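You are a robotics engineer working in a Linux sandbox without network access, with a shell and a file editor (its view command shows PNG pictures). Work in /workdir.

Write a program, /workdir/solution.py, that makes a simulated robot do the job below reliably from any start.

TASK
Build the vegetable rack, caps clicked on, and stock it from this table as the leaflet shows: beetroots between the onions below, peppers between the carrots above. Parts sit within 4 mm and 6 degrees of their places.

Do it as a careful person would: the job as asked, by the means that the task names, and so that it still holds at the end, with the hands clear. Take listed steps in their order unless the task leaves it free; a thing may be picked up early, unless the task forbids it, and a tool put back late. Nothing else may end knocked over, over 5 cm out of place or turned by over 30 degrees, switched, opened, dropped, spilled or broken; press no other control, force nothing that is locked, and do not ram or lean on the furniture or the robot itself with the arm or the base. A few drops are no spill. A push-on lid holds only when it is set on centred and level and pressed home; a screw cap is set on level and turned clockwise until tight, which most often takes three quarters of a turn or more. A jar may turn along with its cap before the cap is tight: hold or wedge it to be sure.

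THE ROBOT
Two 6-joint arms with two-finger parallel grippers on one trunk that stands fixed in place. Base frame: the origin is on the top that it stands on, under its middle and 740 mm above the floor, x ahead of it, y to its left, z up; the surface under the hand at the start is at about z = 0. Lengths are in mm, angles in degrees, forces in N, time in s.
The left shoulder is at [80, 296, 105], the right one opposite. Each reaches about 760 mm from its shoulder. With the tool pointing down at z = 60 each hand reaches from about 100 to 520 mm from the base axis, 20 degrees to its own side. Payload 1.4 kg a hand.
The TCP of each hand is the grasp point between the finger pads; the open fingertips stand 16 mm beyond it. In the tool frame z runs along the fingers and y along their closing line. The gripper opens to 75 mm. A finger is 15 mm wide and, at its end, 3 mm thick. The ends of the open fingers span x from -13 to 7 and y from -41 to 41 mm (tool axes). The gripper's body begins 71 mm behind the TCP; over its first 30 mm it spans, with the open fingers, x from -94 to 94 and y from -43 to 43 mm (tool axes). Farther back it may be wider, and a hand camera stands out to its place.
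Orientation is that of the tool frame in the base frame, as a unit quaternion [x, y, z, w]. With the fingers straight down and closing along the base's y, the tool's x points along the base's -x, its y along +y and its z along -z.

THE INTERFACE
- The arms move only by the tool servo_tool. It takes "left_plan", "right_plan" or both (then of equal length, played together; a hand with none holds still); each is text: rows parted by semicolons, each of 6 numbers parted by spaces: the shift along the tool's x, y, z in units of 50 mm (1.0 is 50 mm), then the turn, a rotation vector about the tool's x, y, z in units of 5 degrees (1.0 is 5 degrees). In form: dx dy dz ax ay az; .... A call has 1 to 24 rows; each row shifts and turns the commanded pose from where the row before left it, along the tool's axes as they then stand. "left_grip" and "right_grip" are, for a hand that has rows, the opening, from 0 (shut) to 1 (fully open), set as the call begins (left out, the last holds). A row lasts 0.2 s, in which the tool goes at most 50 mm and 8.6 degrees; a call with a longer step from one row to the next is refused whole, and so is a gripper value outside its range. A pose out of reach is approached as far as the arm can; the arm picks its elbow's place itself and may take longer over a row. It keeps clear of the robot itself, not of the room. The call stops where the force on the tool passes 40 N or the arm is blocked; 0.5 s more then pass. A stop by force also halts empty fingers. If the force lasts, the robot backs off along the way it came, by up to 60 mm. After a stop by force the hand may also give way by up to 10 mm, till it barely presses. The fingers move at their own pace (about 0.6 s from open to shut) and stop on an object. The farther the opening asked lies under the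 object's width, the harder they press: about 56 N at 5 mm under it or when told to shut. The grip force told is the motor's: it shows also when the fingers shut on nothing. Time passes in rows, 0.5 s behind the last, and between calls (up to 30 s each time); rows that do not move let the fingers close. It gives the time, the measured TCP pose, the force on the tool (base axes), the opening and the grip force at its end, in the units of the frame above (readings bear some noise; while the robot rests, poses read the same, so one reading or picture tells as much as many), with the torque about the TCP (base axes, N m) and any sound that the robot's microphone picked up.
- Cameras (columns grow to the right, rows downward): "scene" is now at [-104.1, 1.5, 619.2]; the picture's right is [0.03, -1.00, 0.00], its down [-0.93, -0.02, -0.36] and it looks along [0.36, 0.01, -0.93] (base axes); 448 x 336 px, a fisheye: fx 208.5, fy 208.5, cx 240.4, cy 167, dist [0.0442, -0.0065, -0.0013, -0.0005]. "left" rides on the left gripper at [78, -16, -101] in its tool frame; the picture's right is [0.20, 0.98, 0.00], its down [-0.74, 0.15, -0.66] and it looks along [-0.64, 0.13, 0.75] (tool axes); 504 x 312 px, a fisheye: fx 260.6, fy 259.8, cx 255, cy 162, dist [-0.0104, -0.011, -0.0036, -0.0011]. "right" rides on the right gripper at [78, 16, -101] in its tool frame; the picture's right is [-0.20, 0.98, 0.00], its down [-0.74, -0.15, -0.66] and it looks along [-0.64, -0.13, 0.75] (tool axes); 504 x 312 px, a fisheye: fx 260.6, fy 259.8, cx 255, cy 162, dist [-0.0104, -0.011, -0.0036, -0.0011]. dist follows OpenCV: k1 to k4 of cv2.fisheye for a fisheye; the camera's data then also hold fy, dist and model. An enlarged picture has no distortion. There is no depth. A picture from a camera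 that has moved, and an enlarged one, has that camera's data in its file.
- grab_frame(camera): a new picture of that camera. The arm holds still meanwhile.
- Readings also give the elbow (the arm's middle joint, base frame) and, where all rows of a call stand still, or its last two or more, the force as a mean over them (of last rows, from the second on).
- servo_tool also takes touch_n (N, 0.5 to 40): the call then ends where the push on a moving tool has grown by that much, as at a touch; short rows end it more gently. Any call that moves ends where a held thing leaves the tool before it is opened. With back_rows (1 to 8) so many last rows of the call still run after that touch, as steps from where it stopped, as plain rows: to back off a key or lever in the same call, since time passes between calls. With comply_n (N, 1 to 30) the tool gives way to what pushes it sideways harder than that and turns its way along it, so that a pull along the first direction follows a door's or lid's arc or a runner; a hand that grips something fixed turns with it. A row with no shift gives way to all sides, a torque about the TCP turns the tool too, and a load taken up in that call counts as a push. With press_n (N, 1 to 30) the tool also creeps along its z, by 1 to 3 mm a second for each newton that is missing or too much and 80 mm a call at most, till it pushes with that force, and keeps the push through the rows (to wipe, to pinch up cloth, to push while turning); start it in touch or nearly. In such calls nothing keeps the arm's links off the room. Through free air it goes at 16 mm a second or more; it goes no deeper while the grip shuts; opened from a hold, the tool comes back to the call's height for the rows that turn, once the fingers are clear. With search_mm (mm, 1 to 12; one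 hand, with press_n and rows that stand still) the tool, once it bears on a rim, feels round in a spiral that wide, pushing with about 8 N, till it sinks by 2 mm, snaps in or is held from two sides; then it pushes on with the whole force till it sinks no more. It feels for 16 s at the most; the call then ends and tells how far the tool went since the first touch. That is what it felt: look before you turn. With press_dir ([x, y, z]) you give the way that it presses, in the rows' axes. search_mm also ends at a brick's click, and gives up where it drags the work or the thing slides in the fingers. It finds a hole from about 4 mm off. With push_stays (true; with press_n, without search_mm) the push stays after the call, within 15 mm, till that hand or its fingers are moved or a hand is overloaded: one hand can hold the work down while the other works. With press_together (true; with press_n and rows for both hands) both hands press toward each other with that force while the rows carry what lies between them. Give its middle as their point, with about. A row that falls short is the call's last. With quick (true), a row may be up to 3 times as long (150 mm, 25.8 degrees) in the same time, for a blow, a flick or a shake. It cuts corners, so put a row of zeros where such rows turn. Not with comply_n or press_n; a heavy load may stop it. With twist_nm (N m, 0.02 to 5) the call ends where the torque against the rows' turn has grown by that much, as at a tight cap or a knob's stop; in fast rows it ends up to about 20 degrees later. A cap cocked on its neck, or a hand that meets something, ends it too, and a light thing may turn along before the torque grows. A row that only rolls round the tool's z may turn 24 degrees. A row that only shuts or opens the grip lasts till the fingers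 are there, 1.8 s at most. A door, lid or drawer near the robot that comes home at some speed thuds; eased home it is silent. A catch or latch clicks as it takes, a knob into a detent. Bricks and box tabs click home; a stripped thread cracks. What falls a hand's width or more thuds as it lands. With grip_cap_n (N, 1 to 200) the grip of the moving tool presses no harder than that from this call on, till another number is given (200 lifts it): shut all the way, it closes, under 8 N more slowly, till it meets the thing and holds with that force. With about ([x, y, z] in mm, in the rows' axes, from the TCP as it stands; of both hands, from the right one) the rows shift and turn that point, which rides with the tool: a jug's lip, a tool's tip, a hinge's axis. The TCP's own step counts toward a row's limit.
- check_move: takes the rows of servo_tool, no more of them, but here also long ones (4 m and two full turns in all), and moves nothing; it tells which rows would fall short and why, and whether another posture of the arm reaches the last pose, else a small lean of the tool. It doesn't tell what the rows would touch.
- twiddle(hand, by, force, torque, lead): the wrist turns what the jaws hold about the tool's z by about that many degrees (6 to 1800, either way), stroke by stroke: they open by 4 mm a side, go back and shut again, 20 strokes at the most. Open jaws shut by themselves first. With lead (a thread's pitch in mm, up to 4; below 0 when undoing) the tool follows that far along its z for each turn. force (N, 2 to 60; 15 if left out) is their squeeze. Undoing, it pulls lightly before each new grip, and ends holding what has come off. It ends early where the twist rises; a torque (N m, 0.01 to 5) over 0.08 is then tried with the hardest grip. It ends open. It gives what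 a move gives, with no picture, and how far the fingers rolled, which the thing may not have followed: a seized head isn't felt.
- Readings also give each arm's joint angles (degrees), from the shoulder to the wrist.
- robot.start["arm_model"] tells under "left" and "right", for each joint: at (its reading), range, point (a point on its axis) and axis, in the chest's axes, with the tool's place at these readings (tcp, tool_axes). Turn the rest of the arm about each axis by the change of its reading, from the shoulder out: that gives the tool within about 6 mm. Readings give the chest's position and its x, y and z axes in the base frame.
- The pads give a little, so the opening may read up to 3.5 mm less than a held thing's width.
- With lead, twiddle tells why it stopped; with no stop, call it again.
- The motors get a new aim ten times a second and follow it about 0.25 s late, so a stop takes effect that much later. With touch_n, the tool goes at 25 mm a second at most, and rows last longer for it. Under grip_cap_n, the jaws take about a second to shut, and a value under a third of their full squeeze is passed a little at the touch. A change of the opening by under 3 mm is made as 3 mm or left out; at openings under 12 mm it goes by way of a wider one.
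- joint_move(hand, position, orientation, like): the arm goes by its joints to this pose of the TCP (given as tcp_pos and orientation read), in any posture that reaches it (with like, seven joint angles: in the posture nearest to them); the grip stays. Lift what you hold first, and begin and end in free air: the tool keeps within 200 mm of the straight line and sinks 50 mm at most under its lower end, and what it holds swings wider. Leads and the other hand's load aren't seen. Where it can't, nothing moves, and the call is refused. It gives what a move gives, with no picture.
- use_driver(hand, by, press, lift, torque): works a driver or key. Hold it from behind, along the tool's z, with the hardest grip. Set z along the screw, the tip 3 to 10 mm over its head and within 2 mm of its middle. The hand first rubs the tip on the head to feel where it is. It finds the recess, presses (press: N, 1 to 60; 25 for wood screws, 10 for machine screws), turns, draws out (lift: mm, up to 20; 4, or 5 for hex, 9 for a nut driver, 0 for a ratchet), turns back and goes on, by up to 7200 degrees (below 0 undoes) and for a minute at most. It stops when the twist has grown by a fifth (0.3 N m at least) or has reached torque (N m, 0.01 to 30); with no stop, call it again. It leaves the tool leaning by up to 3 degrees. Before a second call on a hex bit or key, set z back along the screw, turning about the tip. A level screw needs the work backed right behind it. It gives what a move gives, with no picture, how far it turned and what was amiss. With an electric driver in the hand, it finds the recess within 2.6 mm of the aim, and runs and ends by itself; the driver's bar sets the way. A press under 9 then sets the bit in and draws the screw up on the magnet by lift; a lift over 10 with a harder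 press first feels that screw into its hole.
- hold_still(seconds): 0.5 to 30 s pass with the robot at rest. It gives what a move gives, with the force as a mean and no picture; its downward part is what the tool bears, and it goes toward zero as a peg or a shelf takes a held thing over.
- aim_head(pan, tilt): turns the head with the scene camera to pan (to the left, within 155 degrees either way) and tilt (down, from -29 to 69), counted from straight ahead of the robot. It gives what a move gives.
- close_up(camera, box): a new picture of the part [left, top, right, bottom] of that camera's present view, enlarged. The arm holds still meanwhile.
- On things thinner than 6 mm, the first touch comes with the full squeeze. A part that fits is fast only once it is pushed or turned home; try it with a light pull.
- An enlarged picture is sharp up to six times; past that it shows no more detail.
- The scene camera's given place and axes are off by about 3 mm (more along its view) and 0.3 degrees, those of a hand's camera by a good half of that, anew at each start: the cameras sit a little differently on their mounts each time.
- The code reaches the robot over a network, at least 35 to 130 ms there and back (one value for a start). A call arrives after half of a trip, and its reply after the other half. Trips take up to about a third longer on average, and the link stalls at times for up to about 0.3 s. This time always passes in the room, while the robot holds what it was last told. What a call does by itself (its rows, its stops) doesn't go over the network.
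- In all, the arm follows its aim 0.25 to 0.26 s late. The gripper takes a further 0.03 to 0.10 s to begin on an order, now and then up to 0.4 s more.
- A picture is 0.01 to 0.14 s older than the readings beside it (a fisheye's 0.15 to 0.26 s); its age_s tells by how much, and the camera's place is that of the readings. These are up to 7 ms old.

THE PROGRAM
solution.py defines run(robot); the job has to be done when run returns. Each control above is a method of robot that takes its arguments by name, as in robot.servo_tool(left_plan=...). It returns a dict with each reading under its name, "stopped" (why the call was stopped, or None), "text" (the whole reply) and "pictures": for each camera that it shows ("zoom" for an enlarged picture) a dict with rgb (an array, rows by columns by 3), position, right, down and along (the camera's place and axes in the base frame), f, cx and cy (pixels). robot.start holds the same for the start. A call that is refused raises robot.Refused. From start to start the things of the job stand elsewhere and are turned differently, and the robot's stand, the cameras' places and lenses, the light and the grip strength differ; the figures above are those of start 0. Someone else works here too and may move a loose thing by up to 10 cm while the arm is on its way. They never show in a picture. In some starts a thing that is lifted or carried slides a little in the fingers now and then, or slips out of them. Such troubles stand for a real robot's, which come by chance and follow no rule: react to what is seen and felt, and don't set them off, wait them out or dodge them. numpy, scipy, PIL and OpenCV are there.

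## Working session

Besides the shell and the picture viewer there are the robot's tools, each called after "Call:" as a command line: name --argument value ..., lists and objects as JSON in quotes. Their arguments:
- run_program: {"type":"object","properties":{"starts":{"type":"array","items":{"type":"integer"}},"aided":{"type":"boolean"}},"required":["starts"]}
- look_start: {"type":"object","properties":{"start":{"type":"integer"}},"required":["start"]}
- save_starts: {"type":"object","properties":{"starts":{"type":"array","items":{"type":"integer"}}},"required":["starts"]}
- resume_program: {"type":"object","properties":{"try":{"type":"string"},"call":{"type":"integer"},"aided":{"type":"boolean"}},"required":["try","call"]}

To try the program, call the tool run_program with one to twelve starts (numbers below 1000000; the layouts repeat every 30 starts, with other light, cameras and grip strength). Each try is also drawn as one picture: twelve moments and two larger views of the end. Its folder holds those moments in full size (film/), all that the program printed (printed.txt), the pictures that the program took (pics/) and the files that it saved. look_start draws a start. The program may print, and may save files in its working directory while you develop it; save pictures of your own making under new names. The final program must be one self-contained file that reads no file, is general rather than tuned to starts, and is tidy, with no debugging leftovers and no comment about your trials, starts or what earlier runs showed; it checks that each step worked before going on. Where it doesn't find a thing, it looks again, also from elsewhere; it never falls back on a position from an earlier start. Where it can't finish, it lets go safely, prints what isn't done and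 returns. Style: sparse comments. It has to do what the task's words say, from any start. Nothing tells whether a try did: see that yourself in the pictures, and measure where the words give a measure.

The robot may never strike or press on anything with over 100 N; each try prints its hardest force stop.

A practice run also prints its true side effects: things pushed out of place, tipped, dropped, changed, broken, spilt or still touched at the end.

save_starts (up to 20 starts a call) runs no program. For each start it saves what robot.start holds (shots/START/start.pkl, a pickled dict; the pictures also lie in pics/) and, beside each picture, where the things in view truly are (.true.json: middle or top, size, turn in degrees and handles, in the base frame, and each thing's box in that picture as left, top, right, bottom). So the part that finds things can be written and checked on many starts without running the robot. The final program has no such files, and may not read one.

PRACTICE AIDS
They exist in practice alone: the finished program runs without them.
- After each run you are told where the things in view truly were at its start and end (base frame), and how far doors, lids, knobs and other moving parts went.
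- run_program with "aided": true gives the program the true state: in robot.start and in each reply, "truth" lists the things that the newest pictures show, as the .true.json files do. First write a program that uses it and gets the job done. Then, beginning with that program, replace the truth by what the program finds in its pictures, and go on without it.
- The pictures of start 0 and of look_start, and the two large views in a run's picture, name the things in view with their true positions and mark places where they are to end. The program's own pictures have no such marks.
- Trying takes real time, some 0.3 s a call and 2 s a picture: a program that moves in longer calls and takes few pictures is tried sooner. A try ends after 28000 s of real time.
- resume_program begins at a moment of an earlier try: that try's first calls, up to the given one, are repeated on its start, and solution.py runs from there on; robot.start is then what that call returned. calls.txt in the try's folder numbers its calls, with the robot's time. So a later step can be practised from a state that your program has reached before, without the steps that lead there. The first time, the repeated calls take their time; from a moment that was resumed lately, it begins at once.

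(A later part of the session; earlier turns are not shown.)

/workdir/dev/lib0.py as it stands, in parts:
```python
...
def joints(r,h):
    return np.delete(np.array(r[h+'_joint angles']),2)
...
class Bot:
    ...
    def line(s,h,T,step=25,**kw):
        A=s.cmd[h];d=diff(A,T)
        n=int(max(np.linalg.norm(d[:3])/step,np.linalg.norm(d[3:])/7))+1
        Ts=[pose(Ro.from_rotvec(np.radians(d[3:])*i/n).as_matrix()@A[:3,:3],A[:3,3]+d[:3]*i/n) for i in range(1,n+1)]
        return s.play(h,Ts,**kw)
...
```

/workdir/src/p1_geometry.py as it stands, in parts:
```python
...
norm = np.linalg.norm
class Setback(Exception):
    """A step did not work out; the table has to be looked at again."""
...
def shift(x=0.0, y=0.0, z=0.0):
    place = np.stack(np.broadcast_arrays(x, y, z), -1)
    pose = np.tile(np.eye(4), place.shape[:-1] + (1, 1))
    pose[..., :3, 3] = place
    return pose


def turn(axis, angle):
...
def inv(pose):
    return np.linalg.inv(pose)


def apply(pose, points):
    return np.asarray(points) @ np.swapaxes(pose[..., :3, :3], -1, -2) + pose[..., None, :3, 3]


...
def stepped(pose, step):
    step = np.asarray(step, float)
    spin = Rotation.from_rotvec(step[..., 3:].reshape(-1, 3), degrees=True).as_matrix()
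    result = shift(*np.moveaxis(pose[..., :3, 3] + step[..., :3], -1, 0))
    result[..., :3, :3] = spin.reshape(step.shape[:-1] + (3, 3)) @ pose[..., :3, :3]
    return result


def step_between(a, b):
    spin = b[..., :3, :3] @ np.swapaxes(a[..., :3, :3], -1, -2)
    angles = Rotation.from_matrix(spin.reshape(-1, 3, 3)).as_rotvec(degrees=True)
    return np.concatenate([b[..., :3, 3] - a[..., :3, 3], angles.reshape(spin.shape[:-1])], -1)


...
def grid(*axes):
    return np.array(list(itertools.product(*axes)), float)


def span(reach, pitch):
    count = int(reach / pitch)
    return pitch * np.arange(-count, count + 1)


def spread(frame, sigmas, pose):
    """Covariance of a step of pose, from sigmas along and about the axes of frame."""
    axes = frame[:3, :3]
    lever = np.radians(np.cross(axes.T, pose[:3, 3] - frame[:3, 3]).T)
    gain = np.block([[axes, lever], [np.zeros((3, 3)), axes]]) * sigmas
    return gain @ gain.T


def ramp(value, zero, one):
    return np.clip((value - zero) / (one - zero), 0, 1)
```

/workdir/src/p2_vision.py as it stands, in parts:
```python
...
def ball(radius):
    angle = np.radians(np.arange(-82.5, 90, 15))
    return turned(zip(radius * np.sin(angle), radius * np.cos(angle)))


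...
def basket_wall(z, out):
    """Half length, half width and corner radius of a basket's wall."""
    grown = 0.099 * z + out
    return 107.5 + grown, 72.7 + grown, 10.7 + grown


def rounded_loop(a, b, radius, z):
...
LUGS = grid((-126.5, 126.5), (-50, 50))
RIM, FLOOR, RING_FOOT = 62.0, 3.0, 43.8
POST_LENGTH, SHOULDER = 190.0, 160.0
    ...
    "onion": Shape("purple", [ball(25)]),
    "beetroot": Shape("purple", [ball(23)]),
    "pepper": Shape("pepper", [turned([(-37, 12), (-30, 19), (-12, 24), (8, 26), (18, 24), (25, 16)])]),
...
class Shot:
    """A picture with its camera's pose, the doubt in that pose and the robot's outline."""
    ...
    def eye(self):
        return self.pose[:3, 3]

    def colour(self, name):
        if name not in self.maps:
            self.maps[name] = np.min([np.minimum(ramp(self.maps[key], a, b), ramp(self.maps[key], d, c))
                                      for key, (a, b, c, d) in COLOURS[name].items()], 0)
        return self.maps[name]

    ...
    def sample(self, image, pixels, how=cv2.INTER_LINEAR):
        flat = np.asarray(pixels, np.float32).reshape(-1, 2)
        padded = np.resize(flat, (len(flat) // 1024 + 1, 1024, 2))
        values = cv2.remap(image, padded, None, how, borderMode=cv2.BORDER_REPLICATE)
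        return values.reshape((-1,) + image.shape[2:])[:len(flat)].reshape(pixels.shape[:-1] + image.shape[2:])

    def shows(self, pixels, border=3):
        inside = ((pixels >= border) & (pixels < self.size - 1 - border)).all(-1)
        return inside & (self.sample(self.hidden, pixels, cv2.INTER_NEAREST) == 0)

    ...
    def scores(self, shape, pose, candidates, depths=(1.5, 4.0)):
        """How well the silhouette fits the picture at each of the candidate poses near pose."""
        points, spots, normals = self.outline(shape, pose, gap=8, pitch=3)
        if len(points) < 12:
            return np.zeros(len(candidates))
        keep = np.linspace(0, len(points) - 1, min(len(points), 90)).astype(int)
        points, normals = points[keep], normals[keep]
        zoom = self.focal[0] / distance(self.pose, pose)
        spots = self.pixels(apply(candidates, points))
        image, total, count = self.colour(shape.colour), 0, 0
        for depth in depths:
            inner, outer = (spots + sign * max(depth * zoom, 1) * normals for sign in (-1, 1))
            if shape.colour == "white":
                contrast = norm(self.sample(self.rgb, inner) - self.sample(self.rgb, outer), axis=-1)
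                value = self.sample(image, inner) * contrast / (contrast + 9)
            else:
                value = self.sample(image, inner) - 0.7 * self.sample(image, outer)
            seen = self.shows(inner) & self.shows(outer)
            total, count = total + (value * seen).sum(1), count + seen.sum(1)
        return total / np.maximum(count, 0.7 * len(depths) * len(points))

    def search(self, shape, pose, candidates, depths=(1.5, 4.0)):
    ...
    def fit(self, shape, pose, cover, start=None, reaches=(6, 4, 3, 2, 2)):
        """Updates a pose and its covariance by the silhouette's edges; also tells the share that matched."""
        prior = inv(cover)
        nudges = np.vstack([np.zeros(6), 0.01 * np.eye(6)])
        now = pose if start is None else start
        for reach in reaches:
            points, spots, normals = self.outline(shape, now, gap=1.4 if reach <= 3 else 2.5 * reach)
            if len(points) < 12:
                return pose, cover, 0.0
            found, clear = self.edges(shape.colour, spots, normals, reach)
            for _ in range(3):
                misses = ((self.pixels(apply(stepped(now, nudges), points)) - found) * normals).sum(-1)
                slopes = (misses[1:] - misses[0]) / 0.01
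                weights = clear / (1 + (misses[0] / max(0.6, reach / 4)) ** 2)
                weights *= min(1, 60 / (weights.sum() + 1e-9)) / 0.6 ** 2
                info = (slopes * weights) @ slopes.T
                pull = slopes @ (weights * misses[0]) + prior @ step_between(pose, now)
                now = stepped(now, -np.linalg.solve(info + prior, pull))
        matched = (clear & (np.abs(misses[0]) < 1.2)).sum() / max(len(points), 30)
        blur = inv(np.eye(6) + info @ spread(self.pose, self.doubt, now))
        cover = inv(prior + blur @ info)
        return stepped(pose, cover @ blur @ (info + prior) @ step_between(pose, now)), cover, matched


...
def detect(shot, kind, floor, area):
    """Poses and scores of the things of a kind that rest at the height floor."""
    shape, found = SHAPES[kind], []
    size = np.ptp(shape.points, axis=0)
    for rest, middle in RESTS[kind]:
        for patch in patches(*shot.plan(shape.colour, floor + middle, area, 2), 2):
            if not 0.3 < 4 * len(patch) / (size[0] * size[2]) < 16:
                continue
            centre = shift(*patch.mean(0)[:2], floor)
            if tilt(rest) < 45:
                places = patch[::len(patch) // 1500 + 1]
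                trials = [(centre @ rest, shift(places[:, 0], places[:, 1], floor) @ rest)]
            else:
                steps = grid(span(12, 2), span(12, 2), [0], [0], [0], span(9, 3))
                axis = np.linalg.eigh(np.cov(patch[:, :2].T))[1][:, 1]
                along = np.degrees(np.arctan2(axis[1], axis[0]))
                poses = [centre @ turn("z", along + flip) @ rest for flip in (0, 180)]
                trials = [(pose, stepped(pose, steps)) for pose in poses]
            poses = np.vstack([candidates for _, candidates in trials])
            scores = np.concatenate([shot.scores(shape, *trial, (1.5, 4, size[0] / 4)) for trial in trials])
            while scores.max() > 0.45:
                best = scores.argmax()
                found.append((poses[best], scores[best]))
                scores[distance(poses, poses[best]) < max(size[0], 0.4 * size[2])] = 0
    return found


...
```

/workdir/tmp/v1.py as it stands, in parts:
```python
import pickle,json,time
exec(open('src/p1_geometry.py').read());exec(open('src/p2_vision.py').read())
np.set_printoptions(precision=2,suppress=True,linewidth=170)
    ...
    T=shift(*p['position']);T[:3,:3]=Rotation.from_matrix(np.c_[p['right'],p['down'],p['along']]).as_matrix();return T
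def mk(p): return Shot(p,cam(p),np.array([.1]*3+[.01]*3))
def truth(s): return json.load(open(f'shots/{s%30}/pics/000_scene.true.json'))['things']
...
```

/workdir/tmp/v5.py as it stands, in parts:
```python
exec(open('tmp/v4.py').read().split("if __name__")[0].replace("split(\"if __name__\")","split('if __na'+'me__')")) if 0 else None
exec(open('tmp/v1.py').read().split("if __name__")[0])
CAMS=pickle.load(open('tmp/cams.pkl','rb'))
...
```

```bash
cd /workdir; python3 - <<'E'
s=open('src/p1_geometry.py').read()
a=s.index('def spread(');b=s.index('def ramp(')
s=s[:a]+'''def spread(frame, sigmas):
    """Covariance of a step, from sigmas along and about the axes of frame."""
    gain = np.kron(np.eye(2), frame[:3, :3]) * sigmas
    return gain @ gain.T


def carried(cover, source, target):
    """The covariance of a step of source, as it shows at target."""
    gain = np.eye(6)
    gain[:3, 3:] = np.radians(np.cross(np.eye(3), target[:3, 3] - source[:3, 3]).T)
    return gain @ cover @ gain.T


def slopes(function, at, size=0.01):
    """Derivative of a pose with respect to each of its parameters, as steps."""
    return step_between(function(at), function(at + size * np.eye(len(at)))).T / size


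'''+s[b:]
open('src/p1_geometry.py','w').write(s)
s=open('src/p2_vision.py').read()
s=s.replace("spread(self.pose, self.doubt, now)","carried(self.doubt, self.pose, now)")
s=s.replace("""                slopes = (misses[1:] - misses[0]) / 0.01""","""                rates = (misses[1:] - misses[0]) / 0.01""").replace("(slopes * weights) @ slopes.T","(rates * weights) @ rates.T").replace("pull = slopes @","pull = rates @")
s=s.replace("""            seen = self.shows(inner) & self.shows(outer)
""","""            seen = self.shows(inner) & self.shows(outer)
            for basket in {"green", "yellow"} - {shape.colour}:
                seen &= self.sample(self.colour(basket), inner) < 0.9
""")
s=s.replace("if not 0.3 < 4 * len(patch)","if not 0.2 < 4 * len(patch)")
s=s.replace("""                places = patch[::len(patch) // 1500 + 1]
""","""                places = np.unique((patch[:, None, :2] + grid((-4, 4), (-4, 4))).reshape(-1, 2), axis=0)
                places = places[::len(places) // 2500 + 1]
""")
open('src/p2_vision.py','w').write(s)
s=open('tmp/v1.py').read()
s=s.replace("np.array([.1]*3+[.01]*3))","np.diag([.1]*3+[.01]*3)**2)")
open('tmp/v1.py','w').write(s)
E
cat > src/p3_arm.py <<'E'


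# -------------------------------------------------------------------- arms

LOW = np.array([-148, -88, 2, -88, 25, -118.0])
HIGH = np.array([173, 118, 175, 88, 155, 118.0])
PARK = np.array([0, -30, 75, 10, 90, 0.0])
FRICTION = np.array([0.25, 0.55, 0.5, 0.28, 0.42, 0.4])
STIFFNESS = np.array([80, 80, 80, 10, 10, 10.0])
PLAY = np.array([0.17, 0.1, 0.1, 0.1, 0.1, 0.1])
WIDEST = 75.0

# An arm's errors: joint offsets, a step of its foot, a step of its camera, sag per N m in three joints.
USUAL_ERRORS = np.r_[np.zeros(18), 0.07, 0.07, 0.4]
ERROR_SIGMAS = np.r_[[2.2] * 6, [5] * 3, [0.4] * 3, [1.8] * 3, [0.2] * 3, 0.05, 0.05, 0.25]


def balls(radius, *axes):
    centres = grid(*axes)
    return np.c_[centres, np.full(len(centres), radius)]


def bead_line(a, b, radius, count):
    return np.c_[np.linspace(a, b, count), np.full(count, radius)]


# The robot as groups of balls (x, y, z, radius). A finger's y counts from its pad.
FINGER = np.vstack([balls(thick / 2, xs, [thick / 2], [z]) for z, thick, xs in (
    (14.5, 3, (-5, 0, 5.5)), (8, 5.5, (-10, -3, 4)), (-1, 8.5, (-17, -7, 3)), (-12, 12, (-25, -12, 1)),
    (-24, 16, (-34, -18, -1)), (-37, 21, (-45, -24, -3.5)), (-52, 28, (-85, -59, -33, -7)))])
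LINKS = (
    (0, bead_line((0, 0, 100), (0, 0, 264), 48, 4)),
    (1, bead_line((0, 0, 0), (50, 0, 50), 46, 2)),
    (1, bead_line((50, 0, 60), (245, 0, 60), 44, 5)),
    (2, np.array([(-40, 0, 15, 42), (0, 0, 0, 36), (0, 0, 45, 36), (0, 0, 78, 35)])),
    (3, balls(33, [-44], [0], (-108, -138))),
    (3, balls(14, (-81, -56, -31, -7), (-35, -12, 12, 35), [-74])),
)


def chain(side, angles):
    """Frames of the upper arm, forearm, wrist and tool, counted from the arm's foot."""
    a = np.moveaxis(angles, -1, 0)
    upper = turn("z", -side * a[0]) @ shift(20, 0, 105) @ turn("y", a[1])
    fore = upper @ shift(z=264) @ turn("y", a[2] - 90)
    wrist = fore @ shift(245, 0, 60) @ turn("y", a[3]) @ shift(x=74)
    hand = wrist @ turn("z", side * (a[4] - 90)) @ turn("x", -side * a[5])
    return upper, fore, wrist, hand @ shift(166.3, 0, -44) @ turn("y", 90)


def solve(side, pose):
    """Joint angles for a tool pose counted from the arm's foot; nan out of reach."""
    hand = pose @ turn("y", -90) @ shift(-166.3, 0, 44)
    x, y, z = np.moveaxis(hand[..., :3, 3], -1, 0)
    bearing = np.degrees(np.arctan2(y, x))
    local = turn("z", -bearing) @ hand
    pitch = np.arctan2(-local[..., 2, 0], local[..., 0, 0])
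    yaw = np.degrees(np.arcsin(np.clip(local[..., 1, 0], -1, 1)))
    roll = np.degrees(np.arctan2(-local[..., 1, 2], local[..., 1, 1]))
    out, up = np.hypot(x, y) - 20 - 74 * np.cos(pitch), z - 105 + 74 * np.sin(pitch)
    reach = np.hypot(out, up)
    cosine = (264 ** 2 + reach ** 2 - 245 ** 2 - 60 ** 2) / (2 * 264 * reach)
    lean = np.arctan2(out, up) - np.arccos(np.where(np.abs(cosine) < 1, cosine, np.nan))
    fore = np.arctan2(60, 245) - np.arctan2(up - 264 * np.cos(lean), out - 264 * np.sin(lean))
    lean, fore, pitch = np.degrees([lean, fore, pitch])
    return np.stack([-side * bearing, lean, fore - lean + 90, pitch - fore, 90 + side * yaw, -side * roll], -1)


def facing(bearing, pitch, lean=0.0):
    """A tool orientation: pitch 90 points down, lean tips the fingers' closing line."""
    return turn("z", bearing) @ turn("x", lean) @ turn("y", np.add(pitch, 90))


def sag(raw, errors):
    wrist = 1.45 * np.cos(np.radians(raw[..., 1:4].sum(-1) - 90))
    elbow = wrist + 5.5 * np.cos(np.radians(raw[..., 1:3].sum(-1) - 104))
    shoulder = elbow + 8.9 * np.sin(np.radians(raw[..., 1]))
    bent = np.stack([shoulder, elbow, wrist], -1) * errors[..., 18:]
    return errors[..., :6] + bent @ np.eye(6)[1:4]


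def camera_pose(picture):
    pose = shift(*picture["position"])
    pose[:3, :3] = Rotation.from_matrix(np.c_[picture["right"], picture["down"], picture["along"]]).as_matrix()
    return pose


def eased(count):
    share = np.arange(1, count + 1) / count
    return share - 0.8 * np.sin(2 * np.pi * share) / (2 * np.pi)


class Arm:
    """One arm. Raw angles are the motors' readings; all other angles and poses are true ones."""

    def __init__(self, robot, name):
        self.robot, self.name = robot, name
        self.side = 1 if name == "left" else -1
        self.nominal_foot = shift(60, 300 * self.side)
        self.errors, self.error_cover, self.views = USUAL_ERRORS, np.diag(ERROR_SIGMAS ** 2), []
        self.held = self.grip = None
        self.aim = self.read(robot.start)
        self.adrift = True
        self.mount = inv(self.aim) @ camera_pose(robot.start["pictures"][name])
        stalk = bead_line((-15, 0, -115), self.mount[:3, 3] + (7, 0, -10), 13, 6)
        self.groups = [*LINKS, (3, stalk[:-1]), (3, np.array([[*stalk[-1, :3], 24]]))]

    def read(self, reply):
        pose = shift(*reply[self.name + "_tcp_pos"])
        pose[:3, :3] = Rotation.from_quat(reply[self.name + "_orientation"]).as_matrix()
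        told = np.delete(reply[self.name + "_joint angles"], 2)
        solved = solve(self.side, inv(self.nominal_foot) @ pose)
        self.raw = np.where(np.abs(solved - told) < 1, (solved + told) / 2, told)
        self.opening = reply[self.name + "_opening"]
        self.force = np.array(reply[self.name + "_ft_force"])
        self.reply = reply
        return pose

    # The model

    @property
    def foot(self):
        return stepped(self.nominal_foot, self.errors[6:12])

    @property
    def angles(self):
        return self.raw + sag(self.raw, self.errors)

    @property
    def pose(self):
        return self.pose_at(self.angles)

    def pose_at(self, angles):
        return self.foot @ chain(self.side, angles)[3]

    def angles_for(self, pose):
        return solve(self.side, inv(self.foot) @ pose)

    def raw_for(self, angles):
        return angles - sag(angles - sag(angles, self.errors), self.errors)

    def leeway(self, angles):
        raw = self.raw_for(angles)
        return np.nan_to_num(np.minimum(raw - LOW, HIGH - raw).min(-1), nan=-90)

    def camera_at(self, raw, errors):
        tool = stepped(self.nominal_foot, errors[..., 6:12]) @ chain(self.side, raw + sag(raw, errors))[3]
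        return tool @ stepped(self.mount, errors[..., 12:18])

    def camera_slopes(self, raw):
        """How the errors show in the camera's pose, and what the joints' play adds to it."""
        rates = slopes(lambda errors: self.camera_at(raw, errors), self.errors)
        play = rates[:, :6] * PLAY
        return rates, play @ play.T + np.diag([0.3, 0.3, 0.3, 0.05, 0.05, 0.05]) ** 2

    def learn(self, raw, camera, cover):
        """Refits the errors with one more camera pose that is known from a picture."""
        self.views.append((raw, camera, cover))
        for _ in range(3):
            info = np.diag(ERROR_SIGMAS ** -2.0)
            pull = info @ (USUAL_ERRORS - self.errors)
            for raw, camera, cover in self.views[-40:] + self.views[:-40][:8]:
                rates, noise = self.camera_slopes(raw)
                miss = step_between(self.camera_at(raw, self.errors), camera)
                weight = inv(noise + cover)
                if len(self.views) > 5:
                    weight /= 1 + miss @ weight @ miss / 40
                info, pull = info + rates.T @ weight @ rates, pull + rates.T @ weight @ miss
            self.error_cover = inv(info)
            self.errors = self.errors + self.error_cover @ pull

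    def body(self, angles, opening):
        """The arm's groups of balls in the world."""
        frames = [self.foot @ frame for frame in chain(self.side, angles)]
        finger = FINGER + (0, opening / 2, 0, 0)
        groups = self.groups + [(3, finger), (3, finger * (1, -1, 1, 1))]
        return [(apply(frames[k], group[:, :3]), group[:, 3]) for k, group in groups]

    # Moving

    def play(self, raws, opening=None, **options):
        """Runs through raw angles, one to a row."""
        poses = self.nominal_foot @ chain(self.side, np.asarray(raws))[3]
        if opening is not None:
            options[self.name + "_grip"] = float(np.clip(opening / WIDEST, 0, 1))
        for first in range(0, len(poses), 24):
            part = poses[first:first + 24]
            steps = step_between(np.eye(4), inv(np.concatenate([[self.aim], part[:-1]])) @ part)
            rows = ";".join(" ".join(f"{value:.5f}" for value in row) for row in steps / np.repeat([50, 5], 3))
            now = self.read(self.robot.servo_tool(**{self.name + "_plan": rows}, **options))
            self.aim = part[-1]
            if self.reply["stopped"]:
                self.aim, self.adrift = now, True
                raise Setback(self.reply["stopped"])

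    def aimed(self):
        return solve(self.side, inv(self.nominal_foot) @ self.aim)

    def anchor(self):
        """Makes the robot's aim known again; the arm has to be in free air."""
        try:
            self.read(self.robot.joint_move(hand=self.name, position=self.aim[:3, 3].tolist(),
                                            orientation=Rotation.from_matrix(self.aim[:3, :3]).as_quat().tolist()))
            self.adrift = False
        except self.robot.Refused:
            pass

    def follow(self, path, pace, **options):
        """Goes along path(share), a curve of raw angles, in rows of at most pace mm."""
        count = 2
        while True:
            raws = path(np.r_[0, eased(count)][:, None])
            if np.isnan(raws).any():
                raise Setback("out of reach")
            poses = chain(self.side, raws)[3]
            steps = step_between(poses[:-1], poses[1:])
            if max(norm(steps[:, :3], axis=1).max() / pace, norm(steps[:, 3:], axis=1).max() / 7.5) <= 1:
                break
            if count == 23:
                self.follow(lambda share: path(share / 2), pace, **options)
                return self.follow(lambda share: path(0.5 + share / 2), pace, **options)
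            count += 1
        self.play(np.vstack([raws[1:], raws[-1]]), **options)

    def swing(self, angles, pace=45, **options):
        start, end = self.aimed(), self.raw_for(angles) + self.lead()
        self.follow(lambda share: start + share * (end - start), pace, **options)

    def lead(self, force=(0, 0, 0), at=None):
        """How far the joints' aims must lead so that the hand bears its load and pushes with force at a point."""
        loads = [(self.pose[:3, 3] if at is None else at, force)]
        if self.held:
            loads.append(((self.pose @ self.grip)[:3, 3], (0, 0, WEIGHTS[self.held.kind])))
        rates = slopes(self.pose_at, self.angles)
        torque = sum(np.degrees(rates[:3].T @ push) + rates[3:].T @ np.cross(point - self.pose[:3, 3], push)
                     for point, push in loads)
        return np.degrees(torque / 1000 / STIFFNESS)

    def slide(self, pose, pace=14, extra=0.0, **options):
        """Moves the tool in a straight line, leading each joint by its friction."""
        start = self.pose
        step = step_between(start, pose)
        before = self.aimed() - self.raw
        ends = self.angles_for(stepped(start, np.array([[0.7], [1]]) * step))
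        after = self.lead() + extra + FRICTION * np.tanh((ends[1] - ends[0]) / 0.08)

        def path(share):
            return self.raw_for(self.angles_for(stepped(start, share * step))) + before + share * (after - before)

        self.follow(path, pace, **options)

    def settle(self, pose, point=(0, 0, 0), within=1.0, tries=5):
        """Creeps up on a pose by the readings, until a point of the tool is close enough."""
        goal = self.raw_for(self.angles_for(pose))
        lead, sense = self.lead(), np.zeros(6)
        rest = lead.copy()
        for _ in range(tries):
            miss = apply(pose, [point])[0] - apply(self.pose, [point])[0]
            if norm(miss * (1, 1, 0.4)) < within:
                break
            error = goal - self.raw
            wanted = np.sign(error) * (np.abs(error) > 0.09)
            lead = np.where((wanted == sense) & (wanted != 0), lead + 0.9 * error, rest + 0.85 * wanted * FRICTION)
            sense = wanted
            self.swing_raw(goal + np.clip(lead, rest - 2, rest + 2))

    def swing_raw(self, end, pace=3):
        start = self.aimed()
        self.follow(lambda share: start + share * (end - start), pace)

    def fingers(self, opening, **options):
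        self.play([self.aimed()], opening, **options)
        self.play([self.aimed()])

    def look(self, box=None):
        if box is None:
            picture = self.robot.grab_frame(camera=self.name)["pictures"][self.name]
        else:
            picture = self.robot.close_up(camera=self.name, box=box)["pictures"]["zoom"]
        raw = solve(self.side, inv(self.nominal_foot) @ camera_pose(picture) @ inv(self.mount))
        rates, noise = self.camera_slopes(raw)
        shot = Shot(picture, self.camera_at(raw, self.errors), noise + rates @ self.error_cover @ rates.T)
        shot.raw = raw
        return shot
E
cat > src/p4_plan.py <<'E'


# ---------------------------------------------------------------- planning

WEIGHTS = {"onion": 0.7, "beetroot": 0.6, "pepper": 0.6, "carrot": 0.6, "cap": 0.0, "post": 0.3, "yellow": 1.5}


def solid(pose, half=(0, 0, 0), radius=0.0):
    """A box with rounded edges; it may be as thin as a rod or a ball."""
    return pose, half, radius


def rod(a, b, radius):
    axis = np.subtract(b, a)
    pose = shift(*np.add(a, b) / 2) @ turn("z", np.degrees(np.arctan2(axis[1], axis[0])))
    return solid(pose @ turn("y", np.degrees(np.arctan2(norm(axis[:2]), axis[2]))), (0, 0, norm(axis) / 2), radius)


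def basket_solids(lug_foot):
    a, b, _ = basket_wall(31, 1)
    solids = [solid(shift(z=1.5), (a - 4, b - 4, 1.5))]
    for side in range(4):
        along, out = (b, a) if side % 2 else (a, b)
        solids.append(solid(turn("z", 90 * side) @ shift(0, out, 31) @ turn("x", -5.65), (along - 4, 0, 29), 2.2))
    for x, y in LUGS:
        solids.append(solid(shift(x, y, (lug_foot + RIM) / 2), (8, 8, (RIM - lug_foot) / 2 - 4), 4))
        solids.append(solid(shift(np.sign(x) * (a - 3), np.sign(y) * (b - 3), 31), (0, 0, 26), 5))
    return solids


SOLIDS = {
    "green": basket_solids(0),
    "yellow": basket_solids(RING_FOOT),
    "holder": [solid(shift(z=18), (117, 22, 18)), solid(shift(z=3), (120, 32, 3))],
    "post": [rod((0, 0, 7), (0, 0, SHOULDER - 5), 7.5), rod((0, 0, SHOULDER), (0, 0, POST_LENGTH - 4), 4.8)],
    "cap": [solid(shift(z=9), (5, 5, 3), 6)],
    "onion": [solid(shift(), radius=26), rod((0, 0, 0), (0, 0, 27), 6)],
    "beetroot": [solid(shift(), radius=24)],
    "pepper": [rod((0, 0, -12), (0, 0, 6), 26), rod((0, 0, 0), (0, 0, 35), 6)],
    "carrot": [rod((0, 0, -20), (0, 0, 50), 15), rod((0, 0, -75), (0, 0, -20), 9)],
}
LOADS = {
    "yellow": np.vstack([balls(9, span(100, 25), span(66, 22), [9]), balls(13, *zip(*LUGS[[0, 3]]), [53]),
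                         np.c_[rounded_loop(110, 75, 14, 55)[::2], np.full(28, 9)]]),
    "post": bead_line((0, 0, 7), (0, 0, POST_LENGTH - 6), 8, 14),
    "cap": balls(12, [0], [0], [10]),
    "onion": balls(26, [0], [0], [0]),
    "beetroot": balls(24, [0], [0], [0]),
    "pepper": balls(26, [0], [0], (-12, 10)),
    "carrot": np.c_[np.zeros((7, 2)), np.linspace(-75, 50, 7), np.linspace(8, 16, 7)],
}


class Thing:
    def __init__(self, kind, pose, cover=None, score=1.0):
        self.kind, self.pose, self.cover, self.score = kind, pose, cover, score

    @property
    def place(self):
        return self.pose[:3, 3]

    def solids(self):
        return [(self.pose @ pose, half, radius) for pose, half, radius in SOLIDS[self.kind]]


class Space:
    """What an arm has to keep clear of."""

    def __init__(self, solids):
        poses, halves, radii = zip(*solids)
        back = inv(np.array(poses)).astype(np.float32)
        self.axes, self.origins = back[:, :3, :3].transpose(2, 1, 0).reshape(3, -1), back[:, :3, 3].T
        self.halves, self.radii = np.array(halves, np.float32).T, np.array(radii, np.float32)

    def gaps(self, centres, radii):
        """Least gap from each set of balls to each solid."""
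        result = []
        for part in np.array_split(centres.astype(np.float32), len(centres) // 40 + 1):
            local = (part.reshape(-1, 3) @ self.axes).reshape(part.shape + (len(self.radii),))
            beyond = np.abs(local + self.origins) - self.halves
            gap = np.sqrt((np.maximum(beyond, 0) ** 2).sum(2)) + np.minimum(beyond.max(2), 0)
            result.append((gap - np.float32(radii)[:, None]).min(1) - self.radii)
        return np.vstack(result)

    def sight_gap(self, eyes, points):
        share = np.linspace(0.02, 1, 50)[:, None]
        lines = points[..., None, :] + share * (eyes - points)[..., None, :]
        return self.gaps(lines.reshape(-1, len(share), 3), np.zeros(len(share))).min(1)


def sweep(arm, angles, opening, load=None):
    """Centres and radii of the balls of an arm and its load, and the gap between its own parts."""
    groups = arm.body(angles, opening)
    if load is not None:
        groups.append((apply(arm.pose_at(angles), load[:, :3]), load[:, 3]))
    near, near_radii = (np.concatenate(part, axis) for part, axis in zip(zip(*groups[:3]), (1, 0)))
    far, far_radii = (np.concatenate(part, axis) for part, axis in zip(zip(groups[7], *groups[10:]), (1, 0)))
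    own = norm(far[:, :, None] - near[:, None], axis=-1) - far_radii[:, None] - near_radii
    centres, radii = (np.concatenate(part, axis) for part, axis in zip(zip(*groups), (1, 0)))
    foot = norm(centres[:, len(near_radii):] - arm.foot[:3, 3] - (0, 0, 70), axis=-1) - radii[len(near_radii):] - 75
    return centres, radii, np.minimum(own.min((1, 2)), foot.min(1))


def load_of(kind, grip):
    return np.c_[apply(grip, LOADS[kind][:, :3]), LOADS[kind][:, 3]]


def clearance(arm, space, angles, opening, load=None):
    centres, radii, own = sweep(arm, angles, opening, load)
    return np.minimum(space.gaps(centres, radii).min(1), own + 10)


def strain(arm, space, poses, opening, costs, load=None, ample=14.0):
    """Adds to costs what speaks against each tool pose: joints near their ends and narrow gaps."""
    costs = np.array(costs, float)
    live = np.flatnonzero(np.isfinite(costs))
    angles = arm.angles_for(poses[live])
    leeway = arm.leeway(angles)
    wrist = chain(arm.side, np.nan_to_num(angles))[2]
    good = (leeway > 2.5) & (norm(wrist[:, :2, 3], axis=1) > 70) & (angles[:, 2] > 25)
    costs[live[~good]] = np.inf
    live, angles = live[good], angles[good]
    if len(live):
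        centres, radii, own = sweep(arm, angles, opening, load)
        gaps = np.c_[space.gaps(centres, radii), own + 10]
        costs[live] += 2 * ramp(leeway[good], 10, 2) ** 2 + 0.3 * ((angles[:, 4] - 90) / 45) ** 2
        costs[live] += (np.maximum(1 - gaps / ample, 0) ** 4).sum(1) * 4 + np.where(gaps.min(1) < 0.3, np.inf, 0)
    return costs


def route(arm, space, goal, opening, load, rng):
    """Joint waypoints from where the arm is to goal, or None."""
    start = arm.angles
    ends = np.array([start, goal])
    end_gaps = clearance(arm, space, ends, opening, load)
    end_centres = sweep(arm, ends, opening, load)[0]

    def clear(angles, margin):
        centres = sweep(arm, angles, opening, load)[0]
        away = norm(centres[:, None] - end_centres, axis=-1).max(-1)
        needed = np.minimum(margin, (end_gaps - 1.5 + 0.12 * away).min(1))
        wrist = chain(arm.side, angles)[2]
        outward = wrist[:, 0, 3] * np.cos(np.radians(angles[:, 0])) - arm.side * wrist[:, 1, 3] * np.sin(
            np.radians(angles[:, 0]))
        return (clearance(arm, space, angles, opening, load) >= needed) & (outward > 45)

    def length(a, b):
        return norm((a - b) * (7, 7, 6, 4, 3, 2), axis=-1)

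    for margin, count, scatter in ((30, 200, 1.0), (18, 400, 1.3), (9, 700, 1.8)):
        share = np.clip(rng.uniform(-0.4, 1.4, (count, 1)), 0, 1)
        noise = rng.normal(size=(count, 6)) * (10, 16, 18, 8, 6, 10) * scatter * rng.uniform(0.2, 1, (count, 1))
        noise[:, 3] -= noise[:, 1] + noise[:, 2] + np.abs(noise[:, 3])
        lifts = arm.pose_at(ends)[:, None] + shift(z=np.array([25, 50, 90, 140])) - np.eye(4)
        nodes = np.vstack([arm.angles_for(lifts).reshape(-1, 6), start + share * (goal - start) + noise, PARK])
        nodes[:, 3] = np.minimum(nodes[:, 3], HIGH[3] - 6)
        nodes = nodes[arm.leeway(nodes) > 3]
        nodes = np.vstack([ends, nodes[clear(nodes, margin)]])
        lengths = length(nodes[:, None], nodes)
        weights, checked = lengths + lengths ** 2 / 3000 + 60, set()
        for _ in range(250):
            before = dijkstra(weights, indices=1, return_predecessors=True)[1]
            path = [0]
            while path[-1] > -1 and path[-1] != 1:
                path.append(before[path[-1]])
            if path[-1] != 1:
                break
            for a, b in zip(path, path[1:]):
                if (a, b) not in checked:
                    between = np.linspace(nodes[a], nodes[b], int(lengths[a, b] / 12) + 3)[1:-1]
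                    fine = clear(between, margin)
                    if not fine.all():
                        weights[a, b] = weights[b, a] = 0
                        close = length(nodes, between[~fine][0]) < 40
                        weights[close] *= 1.15
                        break
                    checked.add((a, b))
            else:
                return nodes[path[1:]]
    return None


class Handling:
    """How a kind of thing is held: tool poses in its own frame with their costs, and openings."""

    def __init__(self, grips, costs, width, wide, loose, squeeze, turns=np.arange(0, 360, 10)):
        self.grips, self.costs, self.turns = grips, costs, turn("z", turns)
        self.width, self.wide, self.loose, self.squeeze = width, wide, loose, squeeze


def round_handling(width, height, leans, squeeze=22):
    pitch, lean = grid(np.arange(40, 141, 10), leans).T
    grips = shift(z=height) @ facing(0, pitch, lean) @ shift(2, 0, -3)
    costs = ((pitch - 85) / 35) ** 2 + (lean / 22) ** 2
    return Handling(grips, costs, width, WIDEST, width + 9, squeeze)


def post_handling():
    pitch, height = grid((15, 25, 35, 45, 55, 65, 115, 125, 135, 145, 155), (105, 120, 135, 148)).T
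    costs = ((np.abs(pitch - 90) - 45) / 30) ** 2 + (height - 105) / 100
    return Handling(shift(z=height) @ facing(0, pitch) @ shift(3, 0, 0), costs, 15, 42, 30, 200)


def cap_handling():
    pitch = np.arange(40, 141, 5)
    tip = 16 * np.sin(np.radians(pitch)) + np.where(pitch < 90, 7, -6) * np.cos(np.radians(pitch))
    back = (tip + 2.5 - 11) / np.sin(np.radians(pitch))
    return Handling(shift(z=11) @ facing(0, pitch) @ shift(z=-back), ((pitch - 90) / 28) ** 2, 22, 42, 32, 200)


def carrot_handling():
    pitch, bearing, along = grid(np.arange(40, 141, 10), (0, 180), (0, 12)).T
    grips = turn("y", -86) @ shift(along, 0, 3) @ facing(bearing, pitch) @ shift(2, 0, -2)
    return Handling(grips, ((pitch - 85) / 35) ** 2, 28, 50, 36, 22)


def basket_handling():
    pitch, flip, along = grid(np.arange(40, 141, 5), (0, 180), (-25, -12, 0, 12, 25)).T
    wall = shift(0, basket_wall(50, 0.7)[1], 50) @ turn("x", -5.65)
    grips = wall @ shift(x=along) @ facing(flip, pitch)
    return Handling(grips, ((pitch - 90) / 35) ** 2 + (along / 18) ** 2, 3, 34, 22, 200, (0, 180))


HANDLING = {
    "onion": round_handling(51, 0, (-30, -15, 0, 15, 30)),
    "beetroot": round_handling(46, 0, (-30, -15, 0, 15, 30)),
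    "pepper": round_handling(52, 8, (0,)),
    "carrot": carrot_handling(),
    "cap": cap_handling(),
    "post": post_handling(),
    "yellow": basket_handling(),
}


def visits(arm, space, kind, poses, grips, opening, rise, costs):
    """Costs of taking or leaving a thing at poses with grips, and the empty hand's pose before or after.

    The loaded hand comes and goes straight down and up by rise; the empty one along the fingers or upward.
    """
    tools = poses @ grips
    raised = shift(z=rise) @ tools
    costs = np.where(arm.leeway(arm.angles_for(raised)) > 2.5, costs, np.inf)
    costs = strain(arm, space, tools, opening, costs)
    for share in (0.5, 1):
        costs = strain(arm, space, shift(z=share * rise) @ tools, HANDLING[kind].width, 2 * costs) / 2
    for k in np.flatnonzero(np.isfinite(costs)):
        load = LOADS[kind]
        own = Space(Thing(kind, poses[k]).solids())
    return costs
E
```

```text
(no output)
```

```bash
cd /workdir; ls; cat src/p1_geometry.py
```

```text
dev
pics
runs
shots
solution.py
src
start0
tmp
"""Builds the vegetable rack and stocks it as the leaflet shows.

Lengths are in mm and angles in degrees. A pose is a 4 x 4 matrix, and a step
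is a shift followed by a rotation vector, both along the world's axes.
"""
import itertools

import cv2
import numpy as np
from scipy.sparse.csgraph import dijkstra
from scipy.spatial.transform import Rotation

norm = np.linalg.norm


class Setback(Exception):
    """A step did not work out; the table has to be looked at again."""


# ---------------------------------------------------------------- geometry

def shift(x=0.0, y=0.0, z=0.0):
    place = np.stack(np.broadcast_arrays(x, y, z), -1)
    pose = np.tile(np.eye(4), place.shape[:-1] + (1, 1))
    pose[..., :3, 3] = place
    return pose


def turn(axis, angle):
    i, j = {"x": (1, 2), "y": (2, 0), "z": (0, 1)}[axis]
    angle = np.radians(angle)
    pose = np.tile(np.eye(4), np.shape(angle) + (1, 1))
    pose[..., i, i] = pose[..., j, j] = np.cos(angle)
    pose[..., j, i] = np.sin(angle)
    pose[..., i, j] = -np.sin(angle)
    return pose


def inv(pose):
    return np.linalg.inv(pose)


def apply(pose, points):
    return np.asarray(points) @ np.swapaxes(pose[..., :3, :3], -1, -2) + pose[..., None, :3, 3]


def unit(vectors):
    return vectors / (norm(vectors, axis=-1, keepdims=True) + 1e-12)


def stepped(pose, step):
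    step = np.asarray(step, float)
    spin = Rotation.from_rotvec(step[..., 3:].reshape(-1, 3), degrees=True).as_matrix()
    result = shift(*np.moveaxis(pose[..., :3, 3] + step[..., :3], -1, 0))
    result[..., :3, :3] = spin.reshape(step.shape[:-1] + (3, 3)) @ pose[..., :3, :3]
    return result


def step_between(a, b):
    spin = b[..., :3, :3] @ np.swapaxes(a[..., :3, :3], -1, -2)
    angles = Rotation.from_matrix(spin.reshape(-1, 3, 3)).as_rotvec(degrees=True)
    return np.concatenate([b[..., :3, 3] - a[..., :3, 3], angles.reshape(spin.shape[:-1])], -1)


def distance(a, b):
    return norm(a[..., :3, 3] - b[..., :3, 3], axis=-1)


def tilt(pose):
    return np.degrees(np.arccos(np.clip(pose[..., 2, 2], -1, 1)))


def heading(pose):
    return np.degrees(np.arctan2(pose[..., 1, 0], pose[..., 0, 0]))


def levelled(pose, height):
    return shift(pose[0, 3], pose[1, 3], height) @ turn("z", heading(pose))


def grid(*axes):
    return np.array(list(itertools.product(*axes)), float)


def span(reach, pitch):
    count = int(reach / pitch)
    return pitch * np.arange(-count, count + 1)


def spread(frame, sigmas):
    """Covariance of a step, from sigmas along and about the axes of frame."""
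    gain = np.kron(np.eye(2), frame[:3, :3]) * sigmas
    return gain @ gain.T


def carried(cover, source, target):
    """The covariance of a step of source, as it shows at target."""
    gain = np.eye(6)
    gain[:3, 3:] = np.radians(np.cross(np.eye(3), target[:3, 3] - source[:3, 3]).T)
    return gain @ cover @ gain.T


def slopes(function, at, size=0.01):
    """Derivative of a pose with respect to each of its parameters, as steps."""
    return step_between(function(at), function(at + size * np.eye(len(at)))).T / size


def ramp(value, zero, one):
    return np.clip((value - zero) / (one - zero), 0, 1)
```

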